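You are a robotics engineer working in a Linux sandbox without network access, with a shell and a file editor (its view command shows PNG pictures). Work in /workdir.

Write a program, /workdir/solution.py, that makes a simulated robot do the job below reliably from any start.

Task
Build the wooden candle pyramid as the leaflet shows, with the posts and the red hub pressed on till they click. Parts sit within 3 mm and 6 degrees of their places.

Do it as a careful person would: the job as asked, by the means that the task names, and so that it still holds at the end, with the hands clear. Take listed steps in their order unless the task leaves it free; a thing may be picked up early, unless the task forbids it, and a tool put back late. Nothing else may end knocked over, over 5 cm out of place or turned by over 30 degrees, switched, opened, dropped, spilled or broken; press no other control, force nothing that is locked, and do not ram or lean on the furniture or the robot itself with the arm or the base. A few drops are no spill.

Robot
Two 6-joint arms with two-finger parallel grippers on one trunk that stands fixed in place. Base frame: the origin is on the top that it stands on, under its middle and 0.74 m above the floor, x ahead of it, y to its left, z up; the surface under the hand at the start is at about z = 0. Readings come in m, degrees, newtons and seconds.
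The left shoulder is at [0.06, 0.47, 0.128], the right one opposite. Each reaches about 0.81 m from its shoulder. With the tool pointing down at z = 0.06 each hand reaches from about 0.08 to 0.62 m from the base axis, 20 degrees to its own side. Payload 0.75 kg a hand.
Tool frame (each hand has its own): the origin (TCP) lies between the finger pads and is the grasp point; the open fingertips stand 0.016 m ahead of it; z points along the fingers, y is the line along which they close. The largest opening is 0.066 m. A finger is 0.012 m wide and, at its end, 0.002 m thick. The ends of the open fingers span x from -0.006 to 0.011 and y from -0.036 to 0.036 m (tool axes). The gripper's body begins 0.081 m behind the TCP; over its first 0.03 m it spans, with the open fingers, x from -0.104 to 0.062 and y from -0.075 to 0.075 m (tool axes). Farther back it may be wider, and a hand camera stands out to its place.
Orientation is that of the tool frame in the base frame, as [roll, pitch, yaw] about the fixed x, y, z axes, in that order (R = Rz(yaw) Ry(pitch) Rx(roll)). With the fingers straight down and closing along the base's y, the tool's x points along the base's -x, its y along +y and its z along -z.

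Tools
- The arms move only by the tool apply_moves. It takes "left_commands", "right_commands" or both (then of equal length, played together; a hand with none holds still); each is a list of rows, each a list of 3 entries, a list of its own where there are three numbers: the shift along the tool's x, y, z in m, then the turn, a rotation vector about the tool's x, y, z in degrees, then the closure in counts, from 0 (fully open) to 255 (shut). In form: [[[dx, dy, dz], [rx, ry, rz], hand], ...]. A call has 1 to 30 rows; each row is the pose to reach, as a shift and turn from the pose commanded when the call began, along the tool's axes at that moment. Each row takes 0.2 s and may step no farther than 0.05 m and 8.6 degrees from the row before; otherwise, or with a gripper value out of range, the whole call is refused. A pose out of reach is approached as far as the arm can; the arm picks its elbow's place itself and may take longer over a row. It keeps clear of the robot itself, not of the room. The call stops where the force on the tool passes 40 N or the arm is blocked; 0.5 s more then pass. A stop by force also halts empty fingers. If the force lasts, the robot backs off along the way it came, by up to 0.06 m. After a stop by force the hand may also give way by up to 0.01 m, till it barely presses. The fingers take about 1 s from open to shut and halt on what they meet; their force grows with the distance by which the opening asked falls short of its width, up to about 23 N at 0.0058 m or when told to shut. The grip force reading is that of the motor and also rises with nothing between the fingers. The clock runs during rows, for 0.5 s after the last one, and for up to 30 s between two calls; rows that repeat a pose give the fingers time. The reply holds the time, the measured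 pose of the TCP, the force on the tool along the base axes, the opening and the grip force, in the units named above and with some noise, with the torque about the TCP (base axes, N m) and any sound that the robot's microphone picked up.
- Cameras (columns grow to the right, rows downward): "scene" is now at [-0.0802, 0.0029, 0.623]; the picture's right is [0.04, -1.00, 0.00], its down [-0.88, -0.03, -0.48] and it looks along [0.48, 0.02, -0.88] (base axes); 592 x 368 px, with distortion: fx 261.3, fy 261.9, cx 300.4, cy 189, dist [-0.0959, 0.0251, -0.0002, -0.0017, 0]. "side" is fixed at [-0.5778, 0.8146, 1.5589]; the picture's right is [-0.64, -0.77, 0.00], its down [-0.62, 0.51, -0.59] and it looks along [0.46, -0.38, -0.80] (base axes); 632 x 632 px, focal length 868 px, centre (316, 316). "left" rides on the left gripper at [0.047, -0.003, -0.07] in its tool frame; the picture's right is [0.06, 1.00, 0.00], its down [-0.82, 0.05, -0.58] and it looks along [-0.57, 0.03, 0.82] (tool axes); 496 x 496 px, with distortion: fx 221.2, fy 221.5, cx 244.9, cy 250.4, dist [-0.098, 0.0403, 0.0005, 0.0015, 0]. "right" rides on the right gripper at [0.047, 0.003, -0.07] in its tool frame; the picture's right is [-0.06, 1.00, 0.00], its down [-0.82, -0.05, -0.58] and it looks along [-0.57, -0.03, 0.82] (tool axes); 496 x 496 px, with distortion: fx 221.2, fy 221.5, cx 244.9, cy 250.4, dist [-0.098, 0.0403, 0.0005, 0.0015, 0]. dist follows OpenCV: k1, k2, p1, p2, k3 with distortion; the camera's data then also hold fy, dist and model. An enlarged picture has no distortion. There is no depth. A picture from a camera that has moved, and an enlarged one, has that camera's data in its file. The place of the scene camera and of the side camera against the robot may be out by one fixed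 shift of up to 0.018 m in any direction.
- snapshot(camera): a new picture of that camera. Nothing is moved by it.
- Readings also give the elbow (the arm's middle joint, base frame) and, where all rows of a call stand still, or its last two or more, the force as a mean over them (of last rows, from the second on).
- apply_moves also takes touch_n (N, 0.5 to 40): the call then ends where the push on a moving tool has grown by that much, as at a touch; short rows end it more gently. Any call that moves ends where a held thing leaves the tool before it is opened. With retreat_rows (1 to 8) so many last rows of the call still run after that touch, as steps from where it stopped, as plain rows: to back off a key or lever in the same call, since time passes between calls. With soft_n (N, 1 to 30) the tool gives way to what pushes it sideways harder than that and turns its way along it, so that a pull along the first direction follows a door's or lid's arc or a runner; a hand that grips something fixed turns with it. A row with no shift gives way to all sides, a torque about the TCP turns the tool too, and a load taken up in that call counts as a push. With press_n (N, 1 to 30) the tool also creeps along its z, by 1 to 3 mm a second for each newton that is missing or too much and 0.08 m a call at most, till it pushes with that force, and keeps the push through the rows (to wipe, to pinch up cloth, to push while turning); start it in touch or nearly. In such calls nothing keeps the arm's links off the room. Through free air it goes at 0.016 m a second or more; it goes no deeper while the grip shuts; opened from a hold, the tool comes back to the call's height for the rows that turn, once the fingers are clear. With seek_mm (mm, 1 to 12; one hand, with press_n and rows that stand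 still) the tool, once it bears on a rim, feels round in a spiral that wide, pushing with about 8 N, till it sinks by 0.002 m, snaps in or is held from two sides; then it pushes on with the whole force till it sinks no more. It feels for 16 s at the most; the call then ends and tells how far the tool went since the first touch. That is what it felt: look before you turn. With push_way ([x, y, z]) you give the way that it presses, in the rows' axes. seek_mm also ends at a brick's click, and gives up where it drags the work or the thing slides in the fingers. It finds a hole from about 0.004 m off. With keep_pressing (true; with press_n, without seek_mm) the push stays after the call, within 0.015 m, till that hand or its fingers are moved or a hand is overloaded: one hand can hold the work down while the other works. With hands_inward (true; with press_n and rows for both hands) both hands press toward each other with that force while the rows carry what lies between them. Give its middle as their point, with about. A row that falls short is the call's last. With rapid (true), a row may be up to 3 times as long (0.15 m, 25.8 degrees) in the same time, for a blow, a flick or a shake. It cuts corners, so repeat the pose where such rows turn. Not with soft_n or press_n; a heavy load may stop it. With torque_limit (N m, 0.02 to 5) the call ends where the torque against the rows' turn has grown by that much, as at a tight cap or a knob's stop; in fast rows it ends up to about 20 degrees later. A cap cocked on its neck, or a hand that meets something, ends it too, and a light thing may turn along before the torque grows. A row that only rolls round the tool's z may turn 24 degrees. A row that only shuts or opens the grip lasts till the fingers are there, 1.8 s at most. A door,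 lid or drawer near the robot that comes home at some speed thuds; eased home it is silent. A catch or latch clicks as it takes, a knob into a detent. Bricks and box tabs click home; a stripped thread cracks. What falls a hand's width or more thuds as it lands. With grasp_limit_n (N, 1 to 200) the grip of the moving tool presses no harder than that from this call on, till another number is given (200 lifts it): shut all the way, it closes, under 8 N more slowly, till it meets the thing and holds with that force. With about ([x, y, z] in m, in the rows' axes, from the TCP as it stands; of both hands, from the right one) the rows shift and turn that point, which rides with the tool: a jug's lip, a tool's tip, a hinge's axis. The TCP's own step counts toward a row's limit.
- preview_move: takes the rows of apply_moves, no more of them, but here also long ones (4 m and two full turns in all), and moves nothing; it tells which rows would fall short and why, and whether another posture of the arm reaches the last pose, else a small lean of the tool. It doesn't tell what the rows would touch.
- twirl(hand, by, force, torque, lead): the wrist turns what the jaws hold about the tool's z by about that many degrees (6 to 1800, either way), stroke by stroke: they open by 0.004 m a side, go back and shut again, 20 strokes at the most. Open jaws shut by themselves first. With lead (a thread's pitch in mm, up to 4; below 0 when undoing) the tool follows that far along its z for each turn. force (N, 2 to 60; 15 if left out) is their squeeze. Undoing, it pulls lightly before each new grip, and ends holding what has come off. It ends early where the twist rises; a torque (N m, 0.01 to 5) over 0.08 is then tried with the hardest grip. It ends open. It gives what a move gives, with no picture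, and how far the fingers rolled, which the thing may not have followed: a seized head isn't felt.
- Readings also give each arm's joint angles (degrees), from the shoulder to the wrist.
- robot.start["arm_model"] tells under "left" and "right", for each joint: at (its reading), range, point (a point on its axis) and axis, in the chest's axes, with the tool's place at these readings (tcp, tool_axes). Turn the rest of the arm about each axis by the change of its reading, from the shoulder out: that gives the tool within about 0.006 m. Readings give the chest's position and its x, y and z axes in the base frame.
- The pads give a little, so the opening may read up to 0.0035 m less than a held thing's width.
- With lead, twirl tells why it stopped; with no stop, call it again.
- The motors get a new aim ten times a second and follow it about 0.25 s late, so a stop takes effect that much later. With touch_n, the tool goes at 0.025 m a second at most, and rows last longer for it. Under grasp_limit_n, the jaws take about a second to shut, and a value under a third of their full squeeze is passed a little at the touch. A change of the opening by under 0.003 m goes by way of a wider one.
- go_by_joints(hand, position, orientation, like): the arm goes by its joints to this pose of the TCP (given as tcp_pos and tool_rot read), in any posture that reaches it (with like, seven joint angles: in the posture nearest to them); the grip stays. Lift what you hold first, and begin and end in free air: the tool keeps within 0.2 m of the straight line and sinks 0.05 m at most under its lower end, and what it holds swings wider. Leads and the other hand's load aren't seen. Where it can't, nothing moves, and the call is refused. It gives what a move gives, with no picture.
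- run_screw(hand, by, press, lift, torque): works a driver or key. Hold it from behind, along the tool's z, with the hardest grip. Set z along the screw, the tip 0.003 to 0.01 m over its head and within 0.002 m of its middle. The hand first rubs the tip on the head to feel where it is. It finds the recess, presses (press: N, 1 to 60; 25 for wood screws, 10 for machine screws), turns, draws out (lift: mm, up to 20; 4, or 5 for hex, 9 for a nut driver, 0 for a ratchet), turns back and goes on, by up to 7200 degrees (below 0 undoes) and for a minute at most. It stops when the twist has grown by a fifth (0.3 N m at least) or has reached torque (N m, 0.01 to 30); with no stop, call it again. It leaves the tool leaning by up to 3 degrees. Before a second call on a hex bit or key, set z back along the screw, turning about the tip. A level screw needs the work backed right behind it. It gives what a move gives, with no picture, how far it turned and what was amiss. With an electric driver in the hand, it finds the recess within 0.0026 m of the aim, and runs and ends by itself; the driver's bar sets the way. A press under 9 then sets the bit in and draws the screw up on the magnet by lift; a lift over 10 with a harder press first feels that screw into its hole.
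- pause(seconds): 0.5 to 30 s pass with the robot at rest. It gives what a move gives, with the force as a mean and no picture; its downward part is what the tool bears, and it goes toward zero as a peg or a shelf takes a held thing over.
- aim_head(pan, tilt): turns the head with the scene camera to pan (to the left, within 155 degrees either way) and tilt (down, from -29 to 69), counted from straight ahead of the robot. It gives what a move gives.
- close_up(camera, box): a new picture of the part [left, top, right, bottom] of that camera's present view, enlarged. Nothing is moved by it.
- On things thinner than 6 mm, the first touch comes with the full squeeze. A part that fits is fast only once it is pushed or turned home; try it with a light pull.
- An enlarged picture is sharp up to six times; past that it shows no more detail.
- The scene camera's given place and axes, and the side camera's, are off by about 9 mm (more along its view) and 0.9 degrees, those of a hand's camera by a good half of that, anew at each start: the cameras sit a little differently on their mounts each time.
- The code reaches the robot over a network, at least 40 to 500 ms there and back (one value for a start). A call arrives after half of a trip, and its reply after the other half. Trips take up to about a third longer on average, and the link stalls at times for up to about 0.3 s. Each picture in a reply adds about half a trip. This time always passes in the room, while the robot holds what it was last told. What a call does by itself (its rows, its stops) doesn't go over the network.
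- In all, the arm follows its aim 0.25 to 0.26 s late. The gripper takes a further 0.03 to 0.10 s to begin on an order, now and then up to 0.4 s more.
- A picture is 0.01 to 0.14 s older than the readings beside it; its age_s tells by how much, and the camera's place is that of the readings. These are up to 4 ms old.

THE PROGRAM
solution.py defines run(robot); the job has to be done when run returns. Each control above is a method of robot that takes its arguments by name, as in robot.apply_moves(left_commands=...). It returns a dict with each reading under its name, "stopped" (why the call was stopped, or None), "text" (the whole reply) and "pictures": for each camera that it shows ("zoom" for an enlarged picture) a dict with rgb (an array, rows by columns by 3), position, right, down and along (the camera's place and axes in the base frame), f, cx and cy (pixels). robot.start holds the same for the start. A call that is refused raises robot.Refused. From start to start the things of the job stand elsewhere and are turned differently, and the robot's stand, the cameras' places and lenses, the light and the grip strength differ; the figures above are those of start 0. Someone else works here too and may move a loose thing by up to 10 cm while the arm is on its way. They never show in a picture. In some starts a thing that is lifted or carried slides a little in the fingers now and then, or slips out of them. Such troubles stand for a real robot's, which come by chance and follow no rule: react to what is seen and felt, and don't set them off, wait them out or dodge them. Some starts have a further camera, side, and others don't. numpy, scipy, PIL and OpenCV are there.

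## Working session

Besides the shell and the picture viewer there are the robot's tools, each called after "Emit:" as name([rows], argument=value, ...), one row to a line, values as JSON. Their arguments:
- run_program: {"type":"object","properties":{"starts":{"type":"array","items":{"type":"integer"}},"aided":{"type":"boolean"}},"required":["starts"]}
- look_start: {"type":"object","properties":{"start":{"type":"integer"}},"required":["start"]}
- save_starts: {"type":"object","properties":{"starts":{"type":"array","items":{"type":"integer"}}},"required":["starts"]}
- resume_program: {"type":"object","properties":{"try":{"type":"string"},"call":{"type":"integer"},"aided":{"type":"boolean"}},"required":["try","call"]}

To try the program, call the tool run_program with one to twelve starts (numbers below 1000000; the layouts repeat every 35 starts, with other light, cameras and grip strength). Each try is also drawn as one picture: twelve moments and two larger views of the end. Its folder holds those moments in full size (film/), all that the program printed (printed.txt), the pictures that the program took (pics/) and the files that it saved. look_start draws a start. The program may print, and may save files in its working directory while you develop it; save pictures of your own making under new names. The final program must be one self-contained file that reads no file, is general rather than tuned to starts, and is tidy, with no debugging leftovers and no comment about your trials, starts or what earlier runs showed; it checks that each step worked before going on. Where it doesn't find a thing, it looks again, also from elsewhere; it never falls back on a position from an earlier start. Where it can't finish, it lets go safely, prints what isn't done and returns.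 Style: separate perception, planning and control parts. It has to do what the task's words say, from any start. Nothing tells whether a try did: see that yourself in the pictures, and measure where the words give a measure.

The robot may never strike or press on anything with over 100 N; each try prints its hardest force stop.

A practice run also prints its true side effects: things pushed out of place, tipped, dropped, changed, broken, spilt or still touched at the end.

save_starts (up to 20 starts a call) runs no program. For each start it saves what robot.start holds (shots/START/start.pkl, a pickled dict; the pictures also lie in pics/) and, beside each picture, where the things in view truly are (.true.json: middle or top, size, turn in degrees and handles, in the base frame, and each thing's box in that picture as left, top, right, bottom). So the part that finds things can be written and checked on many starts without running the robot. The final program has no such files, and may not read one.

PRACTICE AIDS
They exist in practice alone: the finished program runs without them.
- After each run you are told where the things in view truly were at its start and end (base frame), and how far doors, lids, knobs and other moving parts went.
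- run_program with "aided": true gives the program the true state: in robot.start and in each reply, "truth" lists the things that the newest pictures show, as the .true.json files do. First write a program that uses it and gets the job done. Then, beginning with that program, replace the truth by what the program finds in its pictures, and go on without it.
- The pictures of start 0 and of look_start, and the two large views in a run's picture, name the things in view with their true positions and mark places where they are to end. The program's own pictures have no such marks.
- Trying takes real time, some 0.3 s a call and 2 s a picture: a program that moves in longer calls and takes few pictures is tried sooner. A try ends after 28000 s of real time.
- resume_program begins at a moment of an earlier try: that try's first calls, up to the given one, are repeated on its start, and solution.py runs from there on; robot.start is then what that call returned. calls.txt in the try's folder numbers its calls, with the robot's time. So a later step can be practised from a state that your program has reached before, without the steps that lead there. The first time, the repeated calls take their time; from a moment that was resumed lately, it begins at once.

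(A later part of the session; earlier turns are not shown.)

Emit:
run_program(starts=[20,21,22,23,24,25,26,27,28,29,30,31])

```text
start 20: the program ran to its end; ended at 934 s after 635 calls; force stops 0; side effects: none; picture: runs/034_start20/film.png
truly, at the start (base frame, m): pyramid base middle [0.218, -0.092, 0.016], turned -6.0 degrees; turntable middle [0.387, -0.581, 0.076], turned 161.0 degrees; wooden snowman middle [0.429, -0.297, 0.025], turned 5.0 degrees; wooden snowman middle [0.521, -0.36, 0.025], turned 45.0 degrees; wooden snowman middle [0.206, -0.459, 0.01], turned 72.0 degrees; small red candle middle [0.334, -0.475, 0.028], turned 30.0 degrees; small red candle middle [0.213, -0.477, 0.028], turned -23.0 degrees; red crossbar middle [0.072, 0.215, 0.006], turned 148.0 degrees; wooden vane middle [0.214, 0.319, 0.006], turned -81.0 degrees; wooden vane middle [0.466, 0.203, 0.006], turned -108.0 degrees; wooden vane middle [0.241, 0.117, 0.006], turned 90.0 degrees; wooden vane middle [0.3, 0.283, 0.006], turned -84.0 degrees; wooden vane middle [0.451, 0.05, 0.006], turned 78.0 degrees; wooden vane middle [0.392, -0.08, 0.006], turned 42.0 degrees; turned post middle [0.243, -0.293, 0.061], turned -74.0 degrees; turned post middle [0.33, -0.386, 0.061], turned -64.0 degrees
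truly, at the end (base frame, m): pyramid base middle [0.219, -0.091, 0.016], turned -6.0 degrees; turntable middle [0.218, -0.091, 0.095], turned 72.0 degrees; wooden snowman middle [0.251, -0.101, 0.052], turned 121.0 degrees; wooden snowman middle [0.211, -0.058, 0.052], turned 13.0 degrees; wooden snowman middle [0.194, -0.114, 0.052], turned -136.0 degrees; small red candle middle [0.21, -0.173, 0.046], turned 91.0 degrees; small red candle middle [0.227, -0.01, 0.046], turned 30.0 degrees; red crossbar middle [0.219, -0.091, 0.127], turned -6.0 degrees; wooden vane middle [0.215, -0.157, 0.174], turned -93.0 degrees; wooden vane middle [0.222, -0.025, 0.175], turned 87.0 degrees; wooden vane middle [0.278, -0.061, 0.175], turned 27.0 degrees; wooden vane middle [0.159, -0.121, 0.175], turned -153.0 degrees; wooden vane middle [0.163, -0.055, 0.174], turned 147.0 degrees; wooden vane middle [0.274, -0.127, 0.174], turned -33.0 degrees; turned post middle [0.292, -0.099, 0.077], turned -97.0 degrees; turned post middle [0.145, -0.084, 0.077], turned -11.0 degrees
Setback: no snowman can be brought to its place
Setback: no snowman can be brought to its place
Setback: no snowman can be brought to its place
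The pyramid is built.

start 21: the program ran to its end; ended at 1312 s after 803 calls; force stops 0; side effects: none; picture: runs/034_start21/film.png
truly, at the start (base frame, m): pyramid base middle [0.34, -0.077, 0.016], turned -90.0 degrees; turntable middle [0.408, -0.267, 0.076], turned -72.0 degrees; wooden snowman middle [0.537, -0.243, 0.025], turned -34.0 degrees; wooden snowman middle [0.228, -0.333, 0.025], turned 45.0 degrees; wooden snowman middle [0.085, -0.287, 0.025], turned 157.0 degrees; small red candle middle [0.407, -0.534, 0.028], turned 145.0 degrees; small red candle middle [0.237, -0.509, 0.028], turned -95.0 degrees; red crossbar middle [0.185, -0.115, 0.006], turned 102.0 degrees; wooden vane middle [0.161, 0.262, 0.006], turned -111.0 degrees; wooden vane middle [0.39, 0.294, 0.02], turned -180.0 degrees; wooden vane middle [0.301, 0.337, 0.006], turned -102.0 degrees; wooden vane middle [0.491, 0.065, 0.006], turned 65.0 degrees; wooden vane middle [0.123, 0.101, 0.006], turned -102.0 degrees; wooden vane middle [0.194, 0.121, 0.006], turned 62.0 degrees; turned post middle [0.297, -0.343, 0.061], turned -67.0 degrees; turned post middle [0.276, -0.445, 0.061], turned -115.0 degrees
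truly, at the end (base frame, m): pyramid base middle [0.34, -0.077, 0.016], turned -90.0 degrees; turntable middle [0.34, -0.076, 0.095], turned 34.0 degrees; wooden snowman middle [0.306, -0.078, 0.052], turned -62.0 degrees; wooden snowman middle [0.359, -0.105, 0.052], turned -118.0 degrees; wooden snowman middle [0.355, -0.046, 0.052], turned -1.0 degrees; small red candle middle [0.423, -0.076, 0.046], turned -166.0 degrees; small red candle middle [0.259, -0.076, 0.046], turned -54.0 degrees; red crossbar middle [0.34, -0.077, 0.127], turned 90.0 degrees; wooden vane middle [0.278, -0.098, 0.174], turned -161.0 degrees; wooden vane middle [0.328, -0.141, 0.174], turned -101.0 degrees; wooden vane middle [0.29, -0.033, 0.175], turned 140.0 degrees; wooden vane middle [0.352, -0.011, 0.174], turned 79.0 degrees; wooden vane middle [0.391, -0.12, 0.174], turned -41.0 degrees; wooden vane middle [0.403, -0.054, 0.174], turned 19.0 degrees; turned post middle [0.34, -0.003, 0.077], turned -39.0 degrees; turned post middle [0.34, -0.151, 0.077], turned -71.0 degrees
Setback: the candle has turned in the fingers
Setback: the vane is not where it was
The pyramid is built.

start 22: the program ran to its end; ended at 1063 s after 571 calls; force stops 0; side effects: none; picture: runs/034_start22/film.png
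truly, at the start (base frame, m): pyramid base middle [0.198, -0.007, 0.016], turned 176.0 degrees; turntable middle [0.425, -0.279, 0.076], turned -92.0 degrees; wooden snowman middle [0.346, 0.029, 0.025], turned -156.0 degrees; wooden snowman middle [0.313, -0.153, 0.025], turned -58.0 degrees; wooden snowman middle [0.465, -0.549, 0.025], turned 58.0 degrees; small red candle middle [0.059, -0.146, 0.028], turned 104.0 degrees; small red candle middle [0.239, -0.289, 0.028], turned -21.0 degrees; red crossbar middle [0.413, 0.469, 0.006], turned 2.0 degrees; wooden vane middle [0.21, 0.171, 0.006], turned 149.0 degrees; wooden vane middle [0.228, 0.381, 0.006], turned -70.0 degrees; wooden vane middle [0.339, 0.243, 0.006], turned 85.0 degrees; wooden vane middle [0.479, 0.026, 0.006], turned -15.0 degrees; wooden vane middle [0.439, -0.114, 0.006], turned -154.0 degrees; wooden vane middle [0.501, 0.125, 0.006], turned -156.0 degrees; turned post middle [0.235, -0.206, 0.061], turned -58.0 degrees; turned post middle [0.513, -0.468, 0.061], turned -65.0 degrees
truly, at the end (base frame, m): pyramid base middle [0.198, -0.007, 0.016], turned 176.0 degrees; turntable middle [0.198, -0.006, 0.095], turned 6.0 degrees; wooden snowman middle [0.167, 0.007, 0.052], turned 79.0 degrees; wooden snowman middle [0.203, -0.04, 0.052], turned 113.0 degrees; wooden snowman middle [0.226, 0.014, 0.052], turned -143.0 degrees; small red candle middle [0.204, 0.075, 0.046], turned 126.0 degrees; small red candle middle [0.193, -0.088, 0.046], turned -6.0 degrees; red crossbar middle [0.198, -0.007, 0.127], turned -4.0 degrees; wooden vane middle [0.16, 0.047, 0.174], turned 126.0 degrees; wooden vane middle [0.171, -0.067, 0.175], turned -114.0 degrees; wooden vane middle [0.237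, -0.06, 0.174], turned -54.0 degrees; wooden vane middle [0.226, 0.054, 0.175], turned 66.0 degrees; wooden vane middle [0.264, 0.0, 0.175], turned 6.0 degrees; wooden vane middle [0.132, -0.013, 0.174], turned -174.0 degrees; turned post middle [0.272, -0.012, 0.077], turned -92.0 degrees; turned post middle [0.125, -0.002, 0.077], turned 5.0 degrees
Setback: the snowman did not go home
The pyramid is built.

start 23: the program ran to its end; ended at 882 s after 547 calls; force stops 0; side effects: none; picture: runs/034_start23/film.png
truly, at the start (base frame, m): pyramid base middle [0.321, 0.042, 0.016], turned -91.0 degrees; turntable middle [0.425, -0.16, 0.076], turned -102.0 degrees; wooden snowman middle [0.504, 0.094, 0.025], turned -108.0 degrees; wooden snowman middle [0.297, -0.219, 0.025], turned -94.0 degrees; wooden snowman middle [0.198, -0.416, 0.025], turned -108.0 degrees; small red candle middle [0.558, -0.23, 0.028], turned 161.0 degrees; small red candle middle [0.329, -0.158, 0.028], turned -90.0 degrees; red crossbar middle [0.251, 0.274, 0.006], turned -94.0 degrees; wooden vane middle [0.303, 0.496, 0.006], turned -141.0 degrees; wooden vane middle [0.104, 0.129, 0.006], turned 140.0 degrees; wooden vane middle [0.519, 0.501, 0.006], turned 82.0 degrees; wooden vane middle [0.354, 0.33, 0.02], turned 177.0 degrees; wooden vane middle [0.351, 0.28, 0.02], turned 177.0 degrees; wooden vane middle [0.497, 0.288, 0.006], turned -125.0 degrees; turned post middle [0.235, -0.213, 0.061], turned -82.0 degrees; turned post middle [0.477, -0.339, 0.061], turned -69.0 degrees
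truly, at the end (base frame, m): pyramid base middle [0.321, 0.041, 0.016], turned -91.0 degrees; turntable middle [0.321, 0.041, 0.095], turned -154.0 degrees; wooden snowman middle [0.355, 0.038, 0.052], turned 52.0 degrees; wooden snowman middle [0.306, 0.072, 0.052], turned 96.0 degrees; wooden snowman middle [0.301, 0.013, 0.052], turned 145.0 degrees; small red candle middle [0.239, 0.043, 0.046], turned -154.0 degrees; small red candle middle [0.403, 0.04, 0.046], turned -52.0 degrees; red crossbar middle [0.321, 0.041, 0.127], turned -91.0 degrees; wooden vane middle [0.372, 0.083, 0.174], turned 39.0 degrees; wooden vane middle [0.259, 0.065, 0.175], turned 159.0 degrees; wooden vane middle [0.269, 0.0, 0.175], turned -141.0 degrees; wooden vane middle [0.383, 0.017, 0.175], turned -21.0 degrees; wooden vane middle [0.331, -0.024, 0.175], turned -81.0 degrees; wooden vane middle [0.311, 0.107, 0.174], turned 99.0 degrees; turned post middle [0.323, 0.115, 0.077], turned -173.0 degrees; turned post middle [0.319, -0.033, 0.077], turned -25.0 degrees
The pyramid is built.

start 24: the program ran to its end; ended at 1090 s after 678 calls; force stops 0; side effects: none; picture: runs/034_start24/film.png
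truly, at the start (base frame, m): pyramid base middle [0.34, -0.077, 0.016], turned -90.0 degrees; turntable middle [0.51, -0.256, 0.076], turned 83.0 degrees; wooden snowman middle [0.407, -0.249, 0.025], turned 2.0 degrees; wooden snowman middle [0.163, -0.316, 0.025], turned -42.0 degrees; wooden snowman middle [0.497, -0.41, 0.025], turned 19.0 degrees; small red candle middle [0.291, -0.43, 0.028], turned 96.0 degrees; small red candle middle [0.367, -0.534, 0.028], turned 63.0 degrees; red crossbar middle [0.266, 0.141, 0.006], turned -92.0 degrees; wooden vane middle [0.263, 0.363, 0.006], turned 160.0 degrees; wooden vane middle [0.515, 0.28, 0.006], turned -95.0 degrees; wooden vane middle [0.353, 0.278, 0.02], turned -179.0 degrees; wooden vane middle [0.498, 0.107, 0.006], turned 155.0 degrees; wooden vane middle [0.145, 0.096, 0.006], turned -140.0 degrees; wooden vane middle [0.159, 0.258, 0.006], turned 89.0 degrees; turned post middle [0.195, -0.233, 0.061], turned -119.0 degrees; turned post middle [0.393, -0.44, 0.061], turned -101.0 degrees
truly, at the end (base frame, m): pyramid base middle [0.34, -0.077, 0.016], turned -90.0 degrees; turntable middle [0.34, -0.077, 0.095], turned 21.0 degrees; wooden snowman middle [0.306, -0.072, 0.052], turned -82.0 degrees; wooden snowman middle [0.352, -0.109, 0.052], turned -128.0 degrees; wooden snowman middle [0.361, -0.05, 0.052], turned -24.0 degrees; small red candle middle [0.422, -0.076, 0.046], turned 116.0 degrees; small red candle middle [0.258, -0.077, 0.046], turned 129.0 degrees; red crossbar middle [0.34, -0.077, 0.127], turned -90.0 degrees; wooden vane middle [0.367, -0.016, 0.174], turned 66.0 degrees; wooden vane middle [0.312, -0.137, 0.174], turned -114.0 degrees; wooden vane middle [0.379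, -0.131, 0.175], turned -54.0 degrees; wooden vane middle [0.274, -0.084, 0.174], turned -174.0 degrees; wooden vane middle [0.301, -0.023, 0.174], turned 126.0 degrees; wooden vane middle [0.406, -0.07, 0.174], turned 6.0 degrees; turned post middle [0.339, -0.003, 0.077], turned -119.0 degrees; turned post middle [0.34, -0.151, 0.077], turned -56.0 degrees
Setback: the turntable has turned in the fingers
The pyramid is built.

start 25: the program ran to its end; ended at 923 s after 593 calls; force stops 0; side effects: none; picture: runs/034_start25/film.png
truly, at the start (base frame, m): pyramid base middle [0.34, 0.023, 0.016], turned -90.0 degrees; turntable middle [0.546, -0.171, 0.076], turned -41.0 degrees; wooden snowman middle [0.137, -0.005, 0.025], turned -92.0 degrees; wooden snowman middle [0.358, -0.217, 0.025], turned -180.0 degrees; wooden snowman middle [0.299, -0.12, 0.025], turned -53.0 degrees; small red candle middle [0.239, -0.225, 0.028], turned -112.0 degrees; small red candle middle [0.55, -0.453, 0.028], turned 146.0 degrees; red crossbar middle [0.272, 0.365, 0.006], turned -92.0 degrees; wooden vane middle [0.425, 0.538, 0.006], turned -177.0 degrees; wooden vane middle [0.35, 0.312, 0.006], turned -77.0 degrees; wooden vane middle [0.336, 0.187, 0.006], turned -160.0 degrees; wooden vane middle [0.482, 0.174, 0.006], turned 18.0 degrees; wooden vane middle [0.52, 0.002, 0.006], turned -91.0 degrees; wooden vane middle [0.495, 0.31, 0.006], turned -116.0 degrees; turned post middle [0.303, -0.206, 0.061], turned -96.0 degrees; turned post middle [0.446, -0.372, 0.061], turned -88.0 degrees
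truly, at the end (base frame, m): pyramid base middle [0.34, 0.023, 0.016], turned -90.0 degrees; turntable middle [0.34, 0.023, 0.095], turned -141.0 degrees; wooden snowman middle [0.318, 0.05, 0.052], turned 49.0 degrees; wooden snowman middle [0.327, -0.009, 0.052], turned 82.0 degrees; wooden snowman middle [0.373, 0.028, 0.052], turned -120.0 degrees; small red candle middle [0.422, 0.023, 0.046], turned -113.0 degrees; small red candle middle [0.258, 0.024, 0.046], turned -140.0 degrees; red crossbar middle [0.34, 0.023, 0.127], turned -90.0 degrees; wooden vane middle [0.402, 0.0, 0.174], turned -21.0 degrees; wooden vane middle [0.391, 0.065, 0.174], turned 39.0 degrees; wooden vane middle [0.35, -0.042, 0.174], turned -81.0 degrees; wooden vane middle [0.277, 0.046, 0.175], turned 159.0 degrees; wooden vane middle [0.329, 0.089, 0.174], turned 99.0 degrees; wooden vane middle [0.288, -0.019, 0.175], turned -141.0 degrees; turned post middle [0.34, 0.097, 0.077], turned -82.0 degrees; turned post middle [0.34, -0.051, 0.077], turned -44.0 degrees
Setback: the right arm has no free way
The pyramid is built.

start 26: the program ran to its end; ended at 806 s after 521 calls; force stops 0; side effects: none; picture: runs/034_start26/film.png
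truly, at the start (base frame, m): pyramid base middle [0.256, -0.097, 0.016], turned -82.0 degrees; turntable middle [0.499, -0.201, 0.076], turned -94.0 degrees; wooden snowman middle [0.196, -0.377, 0.025], turned -41.0 degrees; wooden snowman middle [0.367, -0.353, 0.025], turned -72.0 degrees; wooden snowman middle [0.187, -0.266, 0.025], turned 91.0 degrees; small red candle middle [0.079, -0.231, 0.028], turned -23.0 degrees; small red candle middle [0.558, -0.443, 0.028], turned -156.0 degrees; red crossbar middle [0.088, 0.128, 0.006], turned -175.0 degrees; wooden vane middle [0.457, 0.406, 0.006], turned -115.0 degrees; wooden vane middle [0.32, 0.293, 0.02], turned -180.0 degrees; wooden vane middle [0.32, 0.243, 0.02], turned -180.0 degrees; wooden vane middle [0.427, 0.259, 0.006], turned -101.0 degrees; wooden vane middle [0.291, 0.125, 0.006], turned 68.0 degrees; wooden vane middle [0.041, 0.248, 0.006], turned 169.0 degrees; turned post middle [0.233, -0.294, 0.061], turned -86.0 degrees; turned post middle [0.377, -0.429, 0.061], turned -50.0 degrees
truly, at the end (base frame, m): pyramid base middle [0.256, -0.097, 0.016], turned -83.0 degrees; turntable middle [0.256, -0.098, 0.095], turned -132.0 degrees; wooden snowman middle [0.249, -0.131, 0.052], turned -142.0 degrees; wooden snowman middle [0.289, -0.087, 0.052], turned -176.0 degrees; wooden snowman middle [0.231, -0.075, 0.052], turned 81.0 degrees; small red candle middle [0.338, -0.087, 0.046], turned -53.0 degrees; small red candle middle [0.175, -0.108, 0.046], turned -91.0 degrees; red crossbar middle [0.256, -0.097, 0.127], turned 97.0 degrees; wooden vane middle [0.242, -0.162, 0.175], turned -102.0 degrees; wooden vane middle [0.27, -0.033, 0.175], turned 78.0 degrees; wooden vane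 middle [0.319, -0.077, 0.174], turned 18.0 degrees; wooden vane middle [0.207, -0.053, 0.174], turned 138.0 degrees; wooden vane middle [0.193, -0.118, 0.174], turned -162.0 degrees; wooden vane middle [0.305, -0.142, 0.174], turned -42.0 degrees; turned post middle [0.265, -0.171, 0.077], turned -81.0 degrees; turned post middle [0.247, -0.024, 0.077], turned 17.0 degrees
The pyramid is built.

start 27: the program ran to its end; ended at 1188 s after 628 calls; force stops 0; side effects: none; picture: runs/034_start27/film.png
truly, at the start (base frame, m): pyramid base middle [0.219, -0.121, 0.016], turned -98.0 degrees; turntable middle [0.469, -0.294, 0.076], turned -58.0 degrees; wooden snowman middle [0.24, -0.289, 0.025], turned 107.0 degrees; wooden snowman middle [0.316, -0.332, 0.025], turned 30.0 degrees; wooden snowman middle [0.379, -0.099, 0.025], turned -35.0 degrees; small red candle middle [0.19, -0.622, 0.028], turned -160.0 degrees; small red candle middle [0.175, -0.328, 0.028], turned 142.0 degrees; red crossbar middle [0.025, 0.305, 0.006], turned -103.0 degrees; wooden vane middle [0.339, 0.445, 0.006], turned -6.0 degrees; wooden vane middle [0.216, 0.275, 0.02], turned -178.0 degrees; wooden vane middle [0.371, 0.314, 0.006], turned -98.0 degrees; wooden vane middle [0.215, 0.185, 0.006], turned 86.0 degrees; wooden vane middle [0.129, 0.119, 0.006], turned -94.0 degrees; wooden vane middle [0.34, 0.105, 0.006], turned 82.0 degrees; turned post middle [0.102, -0.306, 0.061], turned -88.0 degrees; turned post middle [0.307, -0.438, 0.061], turned -127.0 degrees
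truly, at the end (base frame, m): pyramid base middle [0.219, -0.121, 0.016], turned -98.0 degrees; turntable middle [0.219, -0.121, 0.095], turned 30.0 degrees; wooden snowman middle [0.235, -0.15, 0.052], turned -85.0 degrees; wooden snowman middle [0.236, -0.092, 0.052], turned -53.0 degrees; wooden snowman middle [0.184, -0.121, 0.052], turned 66.0 degrees; small red candle middle [0.3, -0.132, 0.046], turned 35.0 degrees; small red candle middle [0.137, -0.11, 0.046], turned -84.0 degrees; red crossbar middle [0.218, -0.121, 0.127], turned -98.0 degrees; wooden vane middle [0.202, -0.185, 0.174], turned -105.0 degrees; wooden vane middle [0.155, -0.138, 0.174], turned -165.0 degrees; wooden vane middle [0.236, -0.056, 0.174], turned 75.0 degrees; wooden vane middle [0.171, -0.074, 0.175], turned 135.0 degrees; wooden vane middle [0.283, -0.103, 0.174], turned 15.0 degrees; wooden vane middle [0.266, -0.167, 0.174], turned -45.0 degrees; turned post middle [0.229, -0.048, 0.077], turned 7.0 degrees; turned post middle [0.209, -0.194, 0.077], turned -77.0 degrees
Setback: stopped in row 17 (left hand): the held thing left the tool; the commanded pose is now the measured one
The pyramid is built.

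start 28: the program ran to its end; ended at 1008 s after 577 calls; force stops 0; side effects: none; picture: runs/034_start28/film.png
truly, at the start (base frame, m): pyramid base middle [0.216, 0.035, 0.016], turned -86.0 degrees; turntable middle [0.413, -0.134, 0.076], turned -159.0 degrees; wooden snowman middle [0.049, -0.083, 0.025], turned 33.0 degrees; wooden snowman middle [0.097, -0.261, 0.025], turned 19.0 degrees; wooden snowman middle [0.153, -0.286, 0.025], turned 29.0 degrees; small red candle middle [-0.039, -0.294, 0.028], turned 162.0 degrees; small red candle middle [0.148, -0.124, 0.028], turned 149.0 degrees; red crossbar middle [0.053, 0.16, 0.006], turned -85.0 degrees; wooden vane middle [0.135, 0.328, 0.006], turned -163.0 degrees; wooden vane middle [0.27, 0.393, 0.02], turned -180.0 degrees; wooden vane middle [0.391, 0.461, 0.006], turned 99.0 degrees; wooden vane middle [0.27, 0.293, 0.02], turned -180.0 degrees; wooden vane middle [0.407, 0.312, 0.006], turned 69.0 degrees; wooden vane middle [0.396, 0.092, 0.006], turned 104.0 degrees; turned post middle [0.202, -0.156, 0.061], turned -99.0 degrees; turned post middle [0.388, -0.275, 0.061], turned -76.0 degrees
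truly, at the end (base frame, m): pyramid base middle [0.216, 0.035, 0.016], turned -86.0 degrees; turntable middle [0.216, 0.035, 0.095], turned 128.0 degrees; wooden snowman middle [0.184, 0.048, 0.052], turned -145.0 degrees; wooden snowman middle [0.22, 0.001, 0.052], turned 101.0 degrees; wooden snowman middle [0.243, 0.056, 0.052], turned 141.0 degrees; small red candle middle [0.298, 0.04, 0.046], turned -117.0 degrees; small red candle middle [0.134, 0.03, 0.046], turned 163.0 degrees; red crossbar middle [0.216, 0.035, 0.127], turned -86.0 degrees; wooden vane middle [0.277, 0.06, 0.174], turned 22.0 degrees; wooden vane middle [0.207, -0.031, 0.175], turned -98.0 degrees; wooden vane middle [0.163, 0.076, 0.175], turned 142.0 degrees; wooden vane middle [0.268, -0.006, 0.174], turned -38.0 degrees; wooden vane middle [0.225, 0.101, 0.174], turned 82.0 degrees; wooden vane middle [0.154, 0.01, 0.175], turned -158.0 degrees; turned post middle [0.211, 0.109, 0.077], turned -100.0 degrees; turned post middle [0.221, -0.039, 0.077], turned -28.0 degrees
The pyramid is built.

start 29: the program ran to its end; ended at 815 s after 568 calls; force stops 0; side effects: none; picture: runs/034_start29/film.png
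truly, at the start (base frame, m): pyramid base middle [0.385, 0.027, 0.016], turned 83.0 degrees; turntable middle [0.619, -0.142, 0.076], turned -40.0 degrees; wooden snowman middle [0.499, -0.308, 0.025], turned 88.0 degrees; wooden snowman middle [0.293, -0.237, 0.025], turned -121.0 degrees; wooden snowman middle [0.304, -0.34, 0.025], turned 49.0 degrees; small red candle middle [0.507, -0.358, 0.028], turned 126.0 degrees; small red candle middle [0.121, -0.286, 0.028], turned 26.0 degrees; red crossbar middle [0.146, 0.181, 0.006], turned 109.0 degrees; wooden vane middle [0.247, 0.275, 0.006], turned -83.0 degrees; wooden vane middle [0.487, 0.255, 0.006], turned 128.0 degrees; wooden vane middle [0.319, 0.37, 0.006], turned 77.0 degrees; wooden vane middle [0.306, 0.542, 0.006], turned 72.0 degrees; wooden vane middle [0.369, 0.243, 0.02], turned -180.0 degrees; wooden vane middle [0.37, 0.193, 0.02], turned -180.0 degrees; turned post middle [0.401, -0.246, 0.061], turned -97.0 degrees; turned post middle [0.455, -0.406, 0.061], turned -122.0 degrees
truly, at the end (base frame, m): pyramid base middle [0.386, 0.027, 0.016], turned 83.0 degrees; turntable middle [0.385, 0.027, 0.095], turned -115.0 degrees; wooden snowman middle [0.354, 0.042, 0.052], turned 139.0 degrees; wooden snowman middle [0.414, 0.046, 0.052], turned -166.0 degrees; wooden snowman middle [0.388, -0.007, 0.052], turned 113.0 degrees; small red candle middle [0.304, 0.037, 0.046], turned 170.0 degrees; small red candle middle [0.467, 0.017, 0.046], turned -71.0 degrees; red crossbar middle [0.385, 0.027, 0.127], turned 83.0 degrees; wooden vane middle [0.446, 0.0, 0.175], turned -24.0 degrees; wooden vane middle [0.439, 0.066, 0.174], turned 36.0 degrees; wooden vane middle [0.325, 0.054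, 0.175], turned 156.0 degrees; wooden vane middle [0.332, -0.012, 0.175], turned -144.0 degrees; wooden vane middle [0.392, -0.039, 0.175], turned -84.0 degrees; wooden vane middle [0.379, 0.094, 0.174], turned 96.0 degrees; turned post middle [0.377, -0.046, 0.077], turned -75.0 degrees; turned post middle [0.395, 0.101, 0.077], turned -40.0 degrees
The pyramid is built.

start 30: the program ran to its end; ended at 1311 s after 863 calls; force stops 0; side effects: none; picture: runs/034_start30/film.png
truly, at the start (base frame, m): pyramid base middle [0.328, 0.007, 0.016], turned -96.0 degrees; turntable middle [0.439, -0.255, 0.076], turned -82.0 degrees; wooden snowman middle [0.527, -0.272, 0.025], turned -154.0 degrees; wooden snowman middle [0.225, -0.152, 0.025], turned -12.0 degrees; wooden snowman middle [0.293, -0.311, 0.025], turned 116.0 degrees; small red candle middle [0.44, -0.456, 0.028], turned 104.0 degrees; small red candle middle [0.183, 0.051, 0.028], turned -10.0 degrees; red crossbar middle [0.142, 0.215, 0.006], turned 1.0 degrees; wooden vane middle [0.401, 0.547, 0.006], turned 21.0 degrees; wooden vane middle [0.369, 0.393, 0.02], turned 180.0 degrees; wooden vane middle [0.252, 0.398, 0.006], turned -59.0 degrees; wooden vane middle [0.316, 0.275, 0.006], turned 151.0 degrees; wooden vane middle [0.492, 0.322, 0.006], turned 132.0 degrees; wooden vane middle [0.19, 0.273, 0.006], turned 140.0 degrees; turned post middle [0.438, -0.164, 0.061], turned -62.0 degrees; turned post middle [0.387, -0.373, 0.061], turned -57.0 degrees
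truly, at the end (base frame, m): pyramid base middle [0.328, 0.007, 0.016], turned -96.0 degrees; turntable middle [0.328, 0.007, 0.095], turned 55.0 degrees; wooden snowman middle [0.356, -0.012, 0.052], turned -84.0 degrees; wooden snowman middle [0.297, -0.008, 0.052], turned 96.0 degrees; wooden snowman middle [0.331, 0.041, 0.052], turned 48.0 degrees; small red candle middle [0.409, -0.002, 0.046], turned 137.0 degrees; small red candle middle [0.246, 0.016, 0.046], turned -14.0 degrees; red crossbar middle [0.328, 0.007, 0.127], turned -96.0 degrees; wooden vane middle [0.27, 0.039, 0.174], turned 151.0 degrees; wooden vane middle [0.385, 0.041, 0.175], turned 31.0 degrees; wooden vane middle [0.329, -0.059, 0.175], turned -89.0 degrees; wooden vane middle [0.271, -0.027, 0.174], turned -149.0 degrees; wooden vane middle [0.327, 0.074, 0.175], turned 91.0 degrees; wooden vane middle [0.386, -0.025, 0.175], turned -29.0 degrees; turned post middle [0.336, 0.08, 0.077], turned 120.0 degrees; turned post middle [0.32, -0.067, 0.077], turned -109.0 degrees
Setback: the turntable has turned in the fingers
Setback: the post has turned in the fingers
Setback: the post has turned in the fingers
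Setback: the post has turned in the fingers
Setback: stopped in row 4 (right hand): the held thing left the tool; the commanded pose is now the measured one
Setback: the post is not where it was
Setback: the post has turned in the fingers
Setback: the post has turned in the fingers
Setback: the post has turned in the fingers
The pyramid is built.

start 31: the program ran to its end; ended at 1084 s after 686 calls; force stops 0; side effects: none; picture: runs/034_start31/film.png
truly, at the start (base frame, m): pyramid base middle [0.355, -0.088, 0.016], turned 164.0 degrees; turntable middle [0.367, -0.303, 0.076], turned 162.0 degrees; wooden snowman middle [0.212, -0.45, 0.025], turned -28.0 degrees; wooden snowman middle [0.13, -0.094, 0.025], turned 138.0 degrees; wooden snowman middle [0.272, -0.493, 0.025], turned 63.0 degrees; small red candle middle [0.46, -0.28, 0.028], turned -152.0 degrees; small red candle middle [0.554, -0.264, 0.028], turned -124.0 degrees; red crossbar middle [0.196, 0.271, 0.006], turned 87.0 degrees; wooden vane middle [0.305, 0.366, 0.02], turned -177.0 degrees; wooden vane middle [0.45, 0.205, 0.006], turned -70.0 degrees; wooden vane middle [0.459, 0.363, 0.006], turned -117.0 degrees; wooden vane middle [0.312, 0.217, 0.02], turned -177.0 degrees; wooden vane middle [0.314, 0.167, 0.02], turned -177.0 degrees; wooden vane middle [0.056, 0.145, 0.006], turned -122.0 degrees; turned post middle [0.273, -0.251, 0.061], turned -82.0 degrees; turned post middle [0.307, -0.397, 0.061], turned -82.0 degrees
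truly, at the end (base frame, m): pyramid base middle [0.355, -0.088, 0.016], turned 164.0 degrees; turntable middle [0.355, -0.088, 0.095], turned -66.0 degrees; wooden snowman middle [0.324, -0.102, 0.052], turned -141.0 degrees; wooden snowman middle [0.382, -0.109, 0.052], turned 16.0 degrees; wooden snowman middle [0.359, -0.054, 0.052], turned -38.0 degrees; small red candle middle [0.377, -0.009, 0.046], turned -133.0 degrees; small red candle middle [0.333, -0.167, 0.046], turned -107.0 degrees; red crossbar middle [0.355, -0.088, 0.127], turned 164.0 degrees; wooden vane middle [0.314, -0.036, 0.175], turned 128.0 degrees; wooden vane middle [0.421, -0.079, 0.175], turned 8.0 degrees; wooden vane middle [0.289, -0.098, 0.174], turned -172.0 degrees; wooden vane middle [0.396, -0.14, 0.175], turned -52.0 degrees; wooden vane middle [0.331, -0.15, 0.174], turned -112.0 degrees; wooden vane middle [0.38, -0.027, 0.175], turned 68.0 degrees; turned post middle [0.284, -0.068, 0.077], turned -69.0 degrees; turned post middle [0.426, -0.108, 0.077], turned -85.0 degrees
Setback: the snowman would not go in
The pyramid is built.
```

```bash
cd /workdir; ls runs/034_start20 runs/034_start20/film; head -3 runs/034_start20/calls.txt | cut -c1-200; for s in $(seq 20 31); do echo -n "$s:$(grep -ci 'snap\|click' runs/034_start$s/calls.txt) "; done; python - <<'E'
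import cv2,numpy as np
ims=[]
for s in range(20,32):
    im=cv2.imread(f'/workdir/runs/034_start{s}/film.png'); 
    import glob
    fs=sorted(glob.glob(f'/workdir/runs/034_start{s}/film/*'))
    im=cv2.imread(fs[-1]) if fs else im[400:600,960:1280]
    h,w=im.shape[:2]; c=im[int(h*.12):int(h*.72),int(w*.32):int(w*.72)]
    c=cv2.resize(c,(380,354),interpolation=cv2.INTER_CUBIC); cv2.putText(c,str(s),(4,24),0,0.8,(0,255,255),2); ims.append(c)
cv2.imwrite('/tmp/ends.png',np.vstack([np.hstack(ims[i:i+4]) for i in (0,4,8)]))
E
```

```text
runs/034_start20:
calls.txt
film
film.png
pics
printed.txt
solution.py

runs/034_start20/film:
00_0s.png
01_40s.png
02_69s.png
03_107s.png
04_151s.png
05_225s.png
06_285s.png
07_396s.png
08_551s.png
09_719s.png
10_799s.png
11_934s.png
1 0.8 s go_by_joints
2 2.8 s apply_moves
3 3.5 s go_by_joints
20:0 21:0 22:0 23:0 24:0 25:0 26:0 27:0 28:0 29:0 30:0 31:0 
```

View /tmp/ends.png

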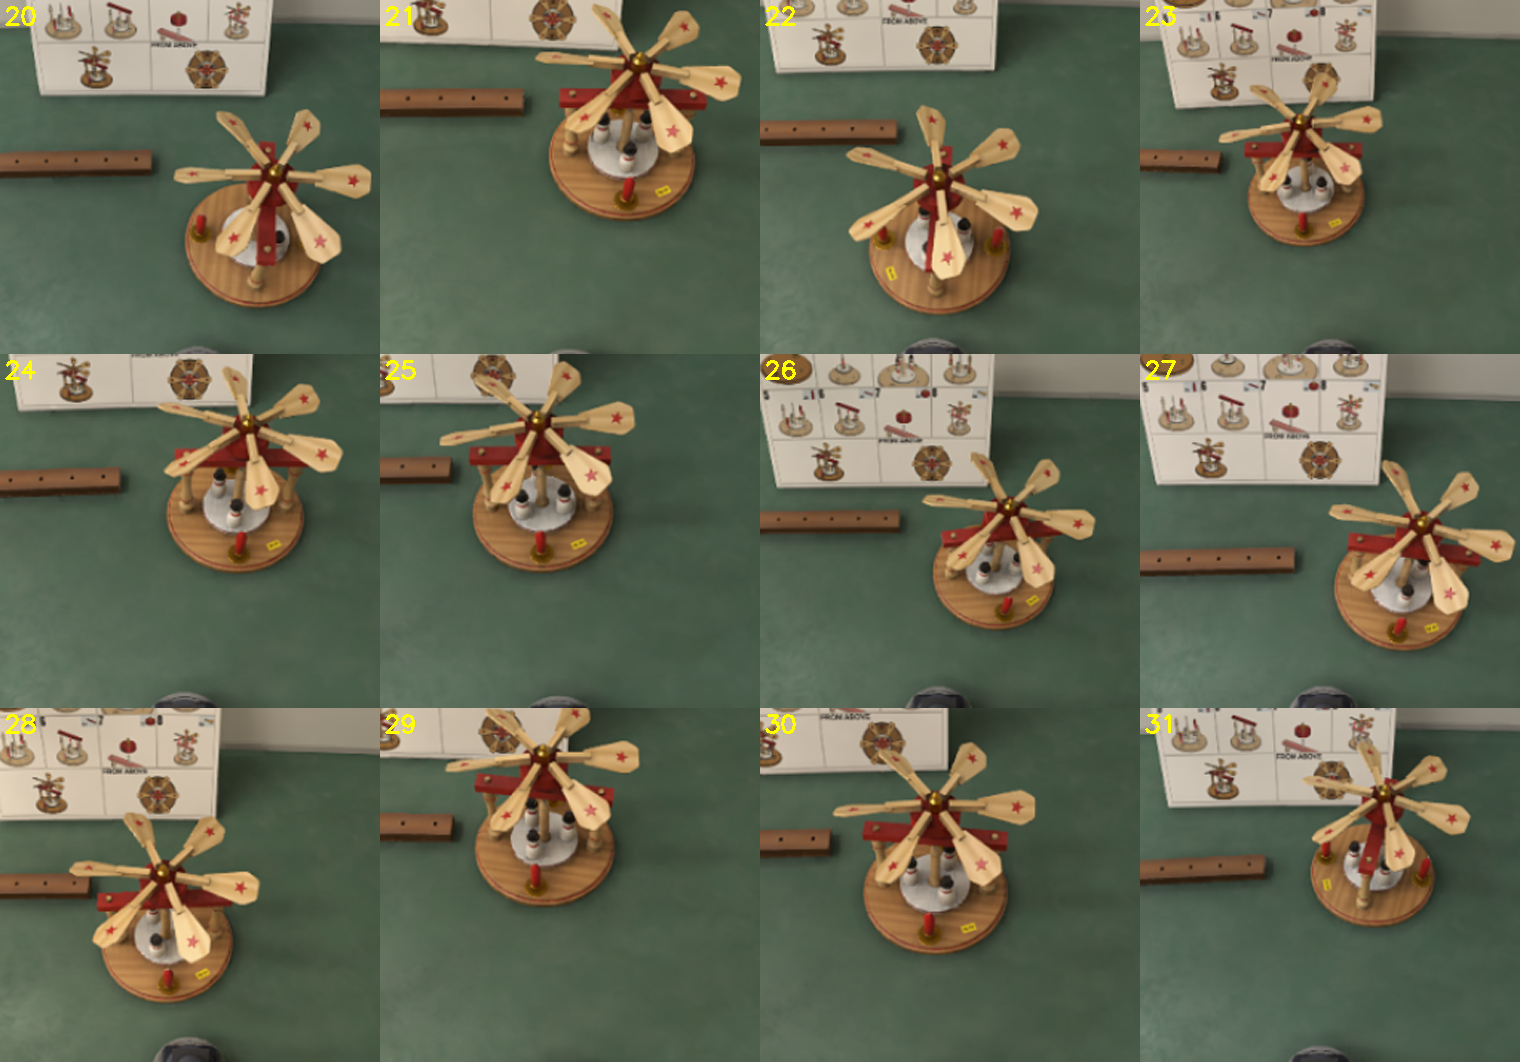

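```bash
cd /workdir && md5sum solution.py && wc -l solution.py && ls runs | tail -20 && ls src dev
```

```text
ccdd73fb516bbe299f4fb7f56290060b  solution.py
2586 solution.py
033_start78
033_start79
033_start81
033_start83
033_start84
033_start86
033_start87
033_start89
034_start20
034_start21
034_start22
034_start23
034_start24
034_start25
034_start26
034_start27
034_start28
034_start29
034_start30
034_start31
dev:
__pycache__
aim2.py
aim3.py
aim4.py
aimfit.py
basefits.pkl
bot2.py
colors0.py
devlib.py
dry.py
e_prev1.py
e_prev2.py
e_prev3.py
ent.py
exp.py
f.sh
fake.py
fall.py
fit_base.pkl
fit_base2.pkl
fit_base3.pkl
fit_candle.pkl
fit_hub.pkl
fit_post.pkl
fit_snow.pkl
fit_tt.pkl
fit_vane.pkl
fit_vane2.pkl
foot.py
leaf.pkl
lib.py
models0.py
mont.py
mounts.pkl
names.py
ovs.py
plot.py
refind.py
s_full1.py
scat.py
stats.py
sub.py
survey_all.sh
t1.py
t10.py
t11.py
t12.py
t2.py
t3.py
t4.py
t5.py
t6.py
t7.py
t8.py
t9.py
trace.py
turn1.py
two.py
u1.py
u2.py
u3.py
u4.py
u5.py
u6.py
u7.py
u8.py
u9.py
v1.py
v2.py
v3.py
v4.py
w1.py
w2.py
w3.py
w4.py
w5.py
w6.py
w7.py
w8.py
w9.py
x1.py
x2.py
x3.py
x4.py
x5.py
y1.py
y2.py
y3.py
y4.py
y5.py
y6.py
y7.py
z1.py
z2.py
z3.py
z4.py

src:
a_geometry.py
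b_solids.py
c_parts.py
d_vision.py
e_arm.py
f_belief.py
g_eyes.py
h_survey.py
j_space.py
k_plan.py
m_control.py
n_skills.py
o_job.py
```

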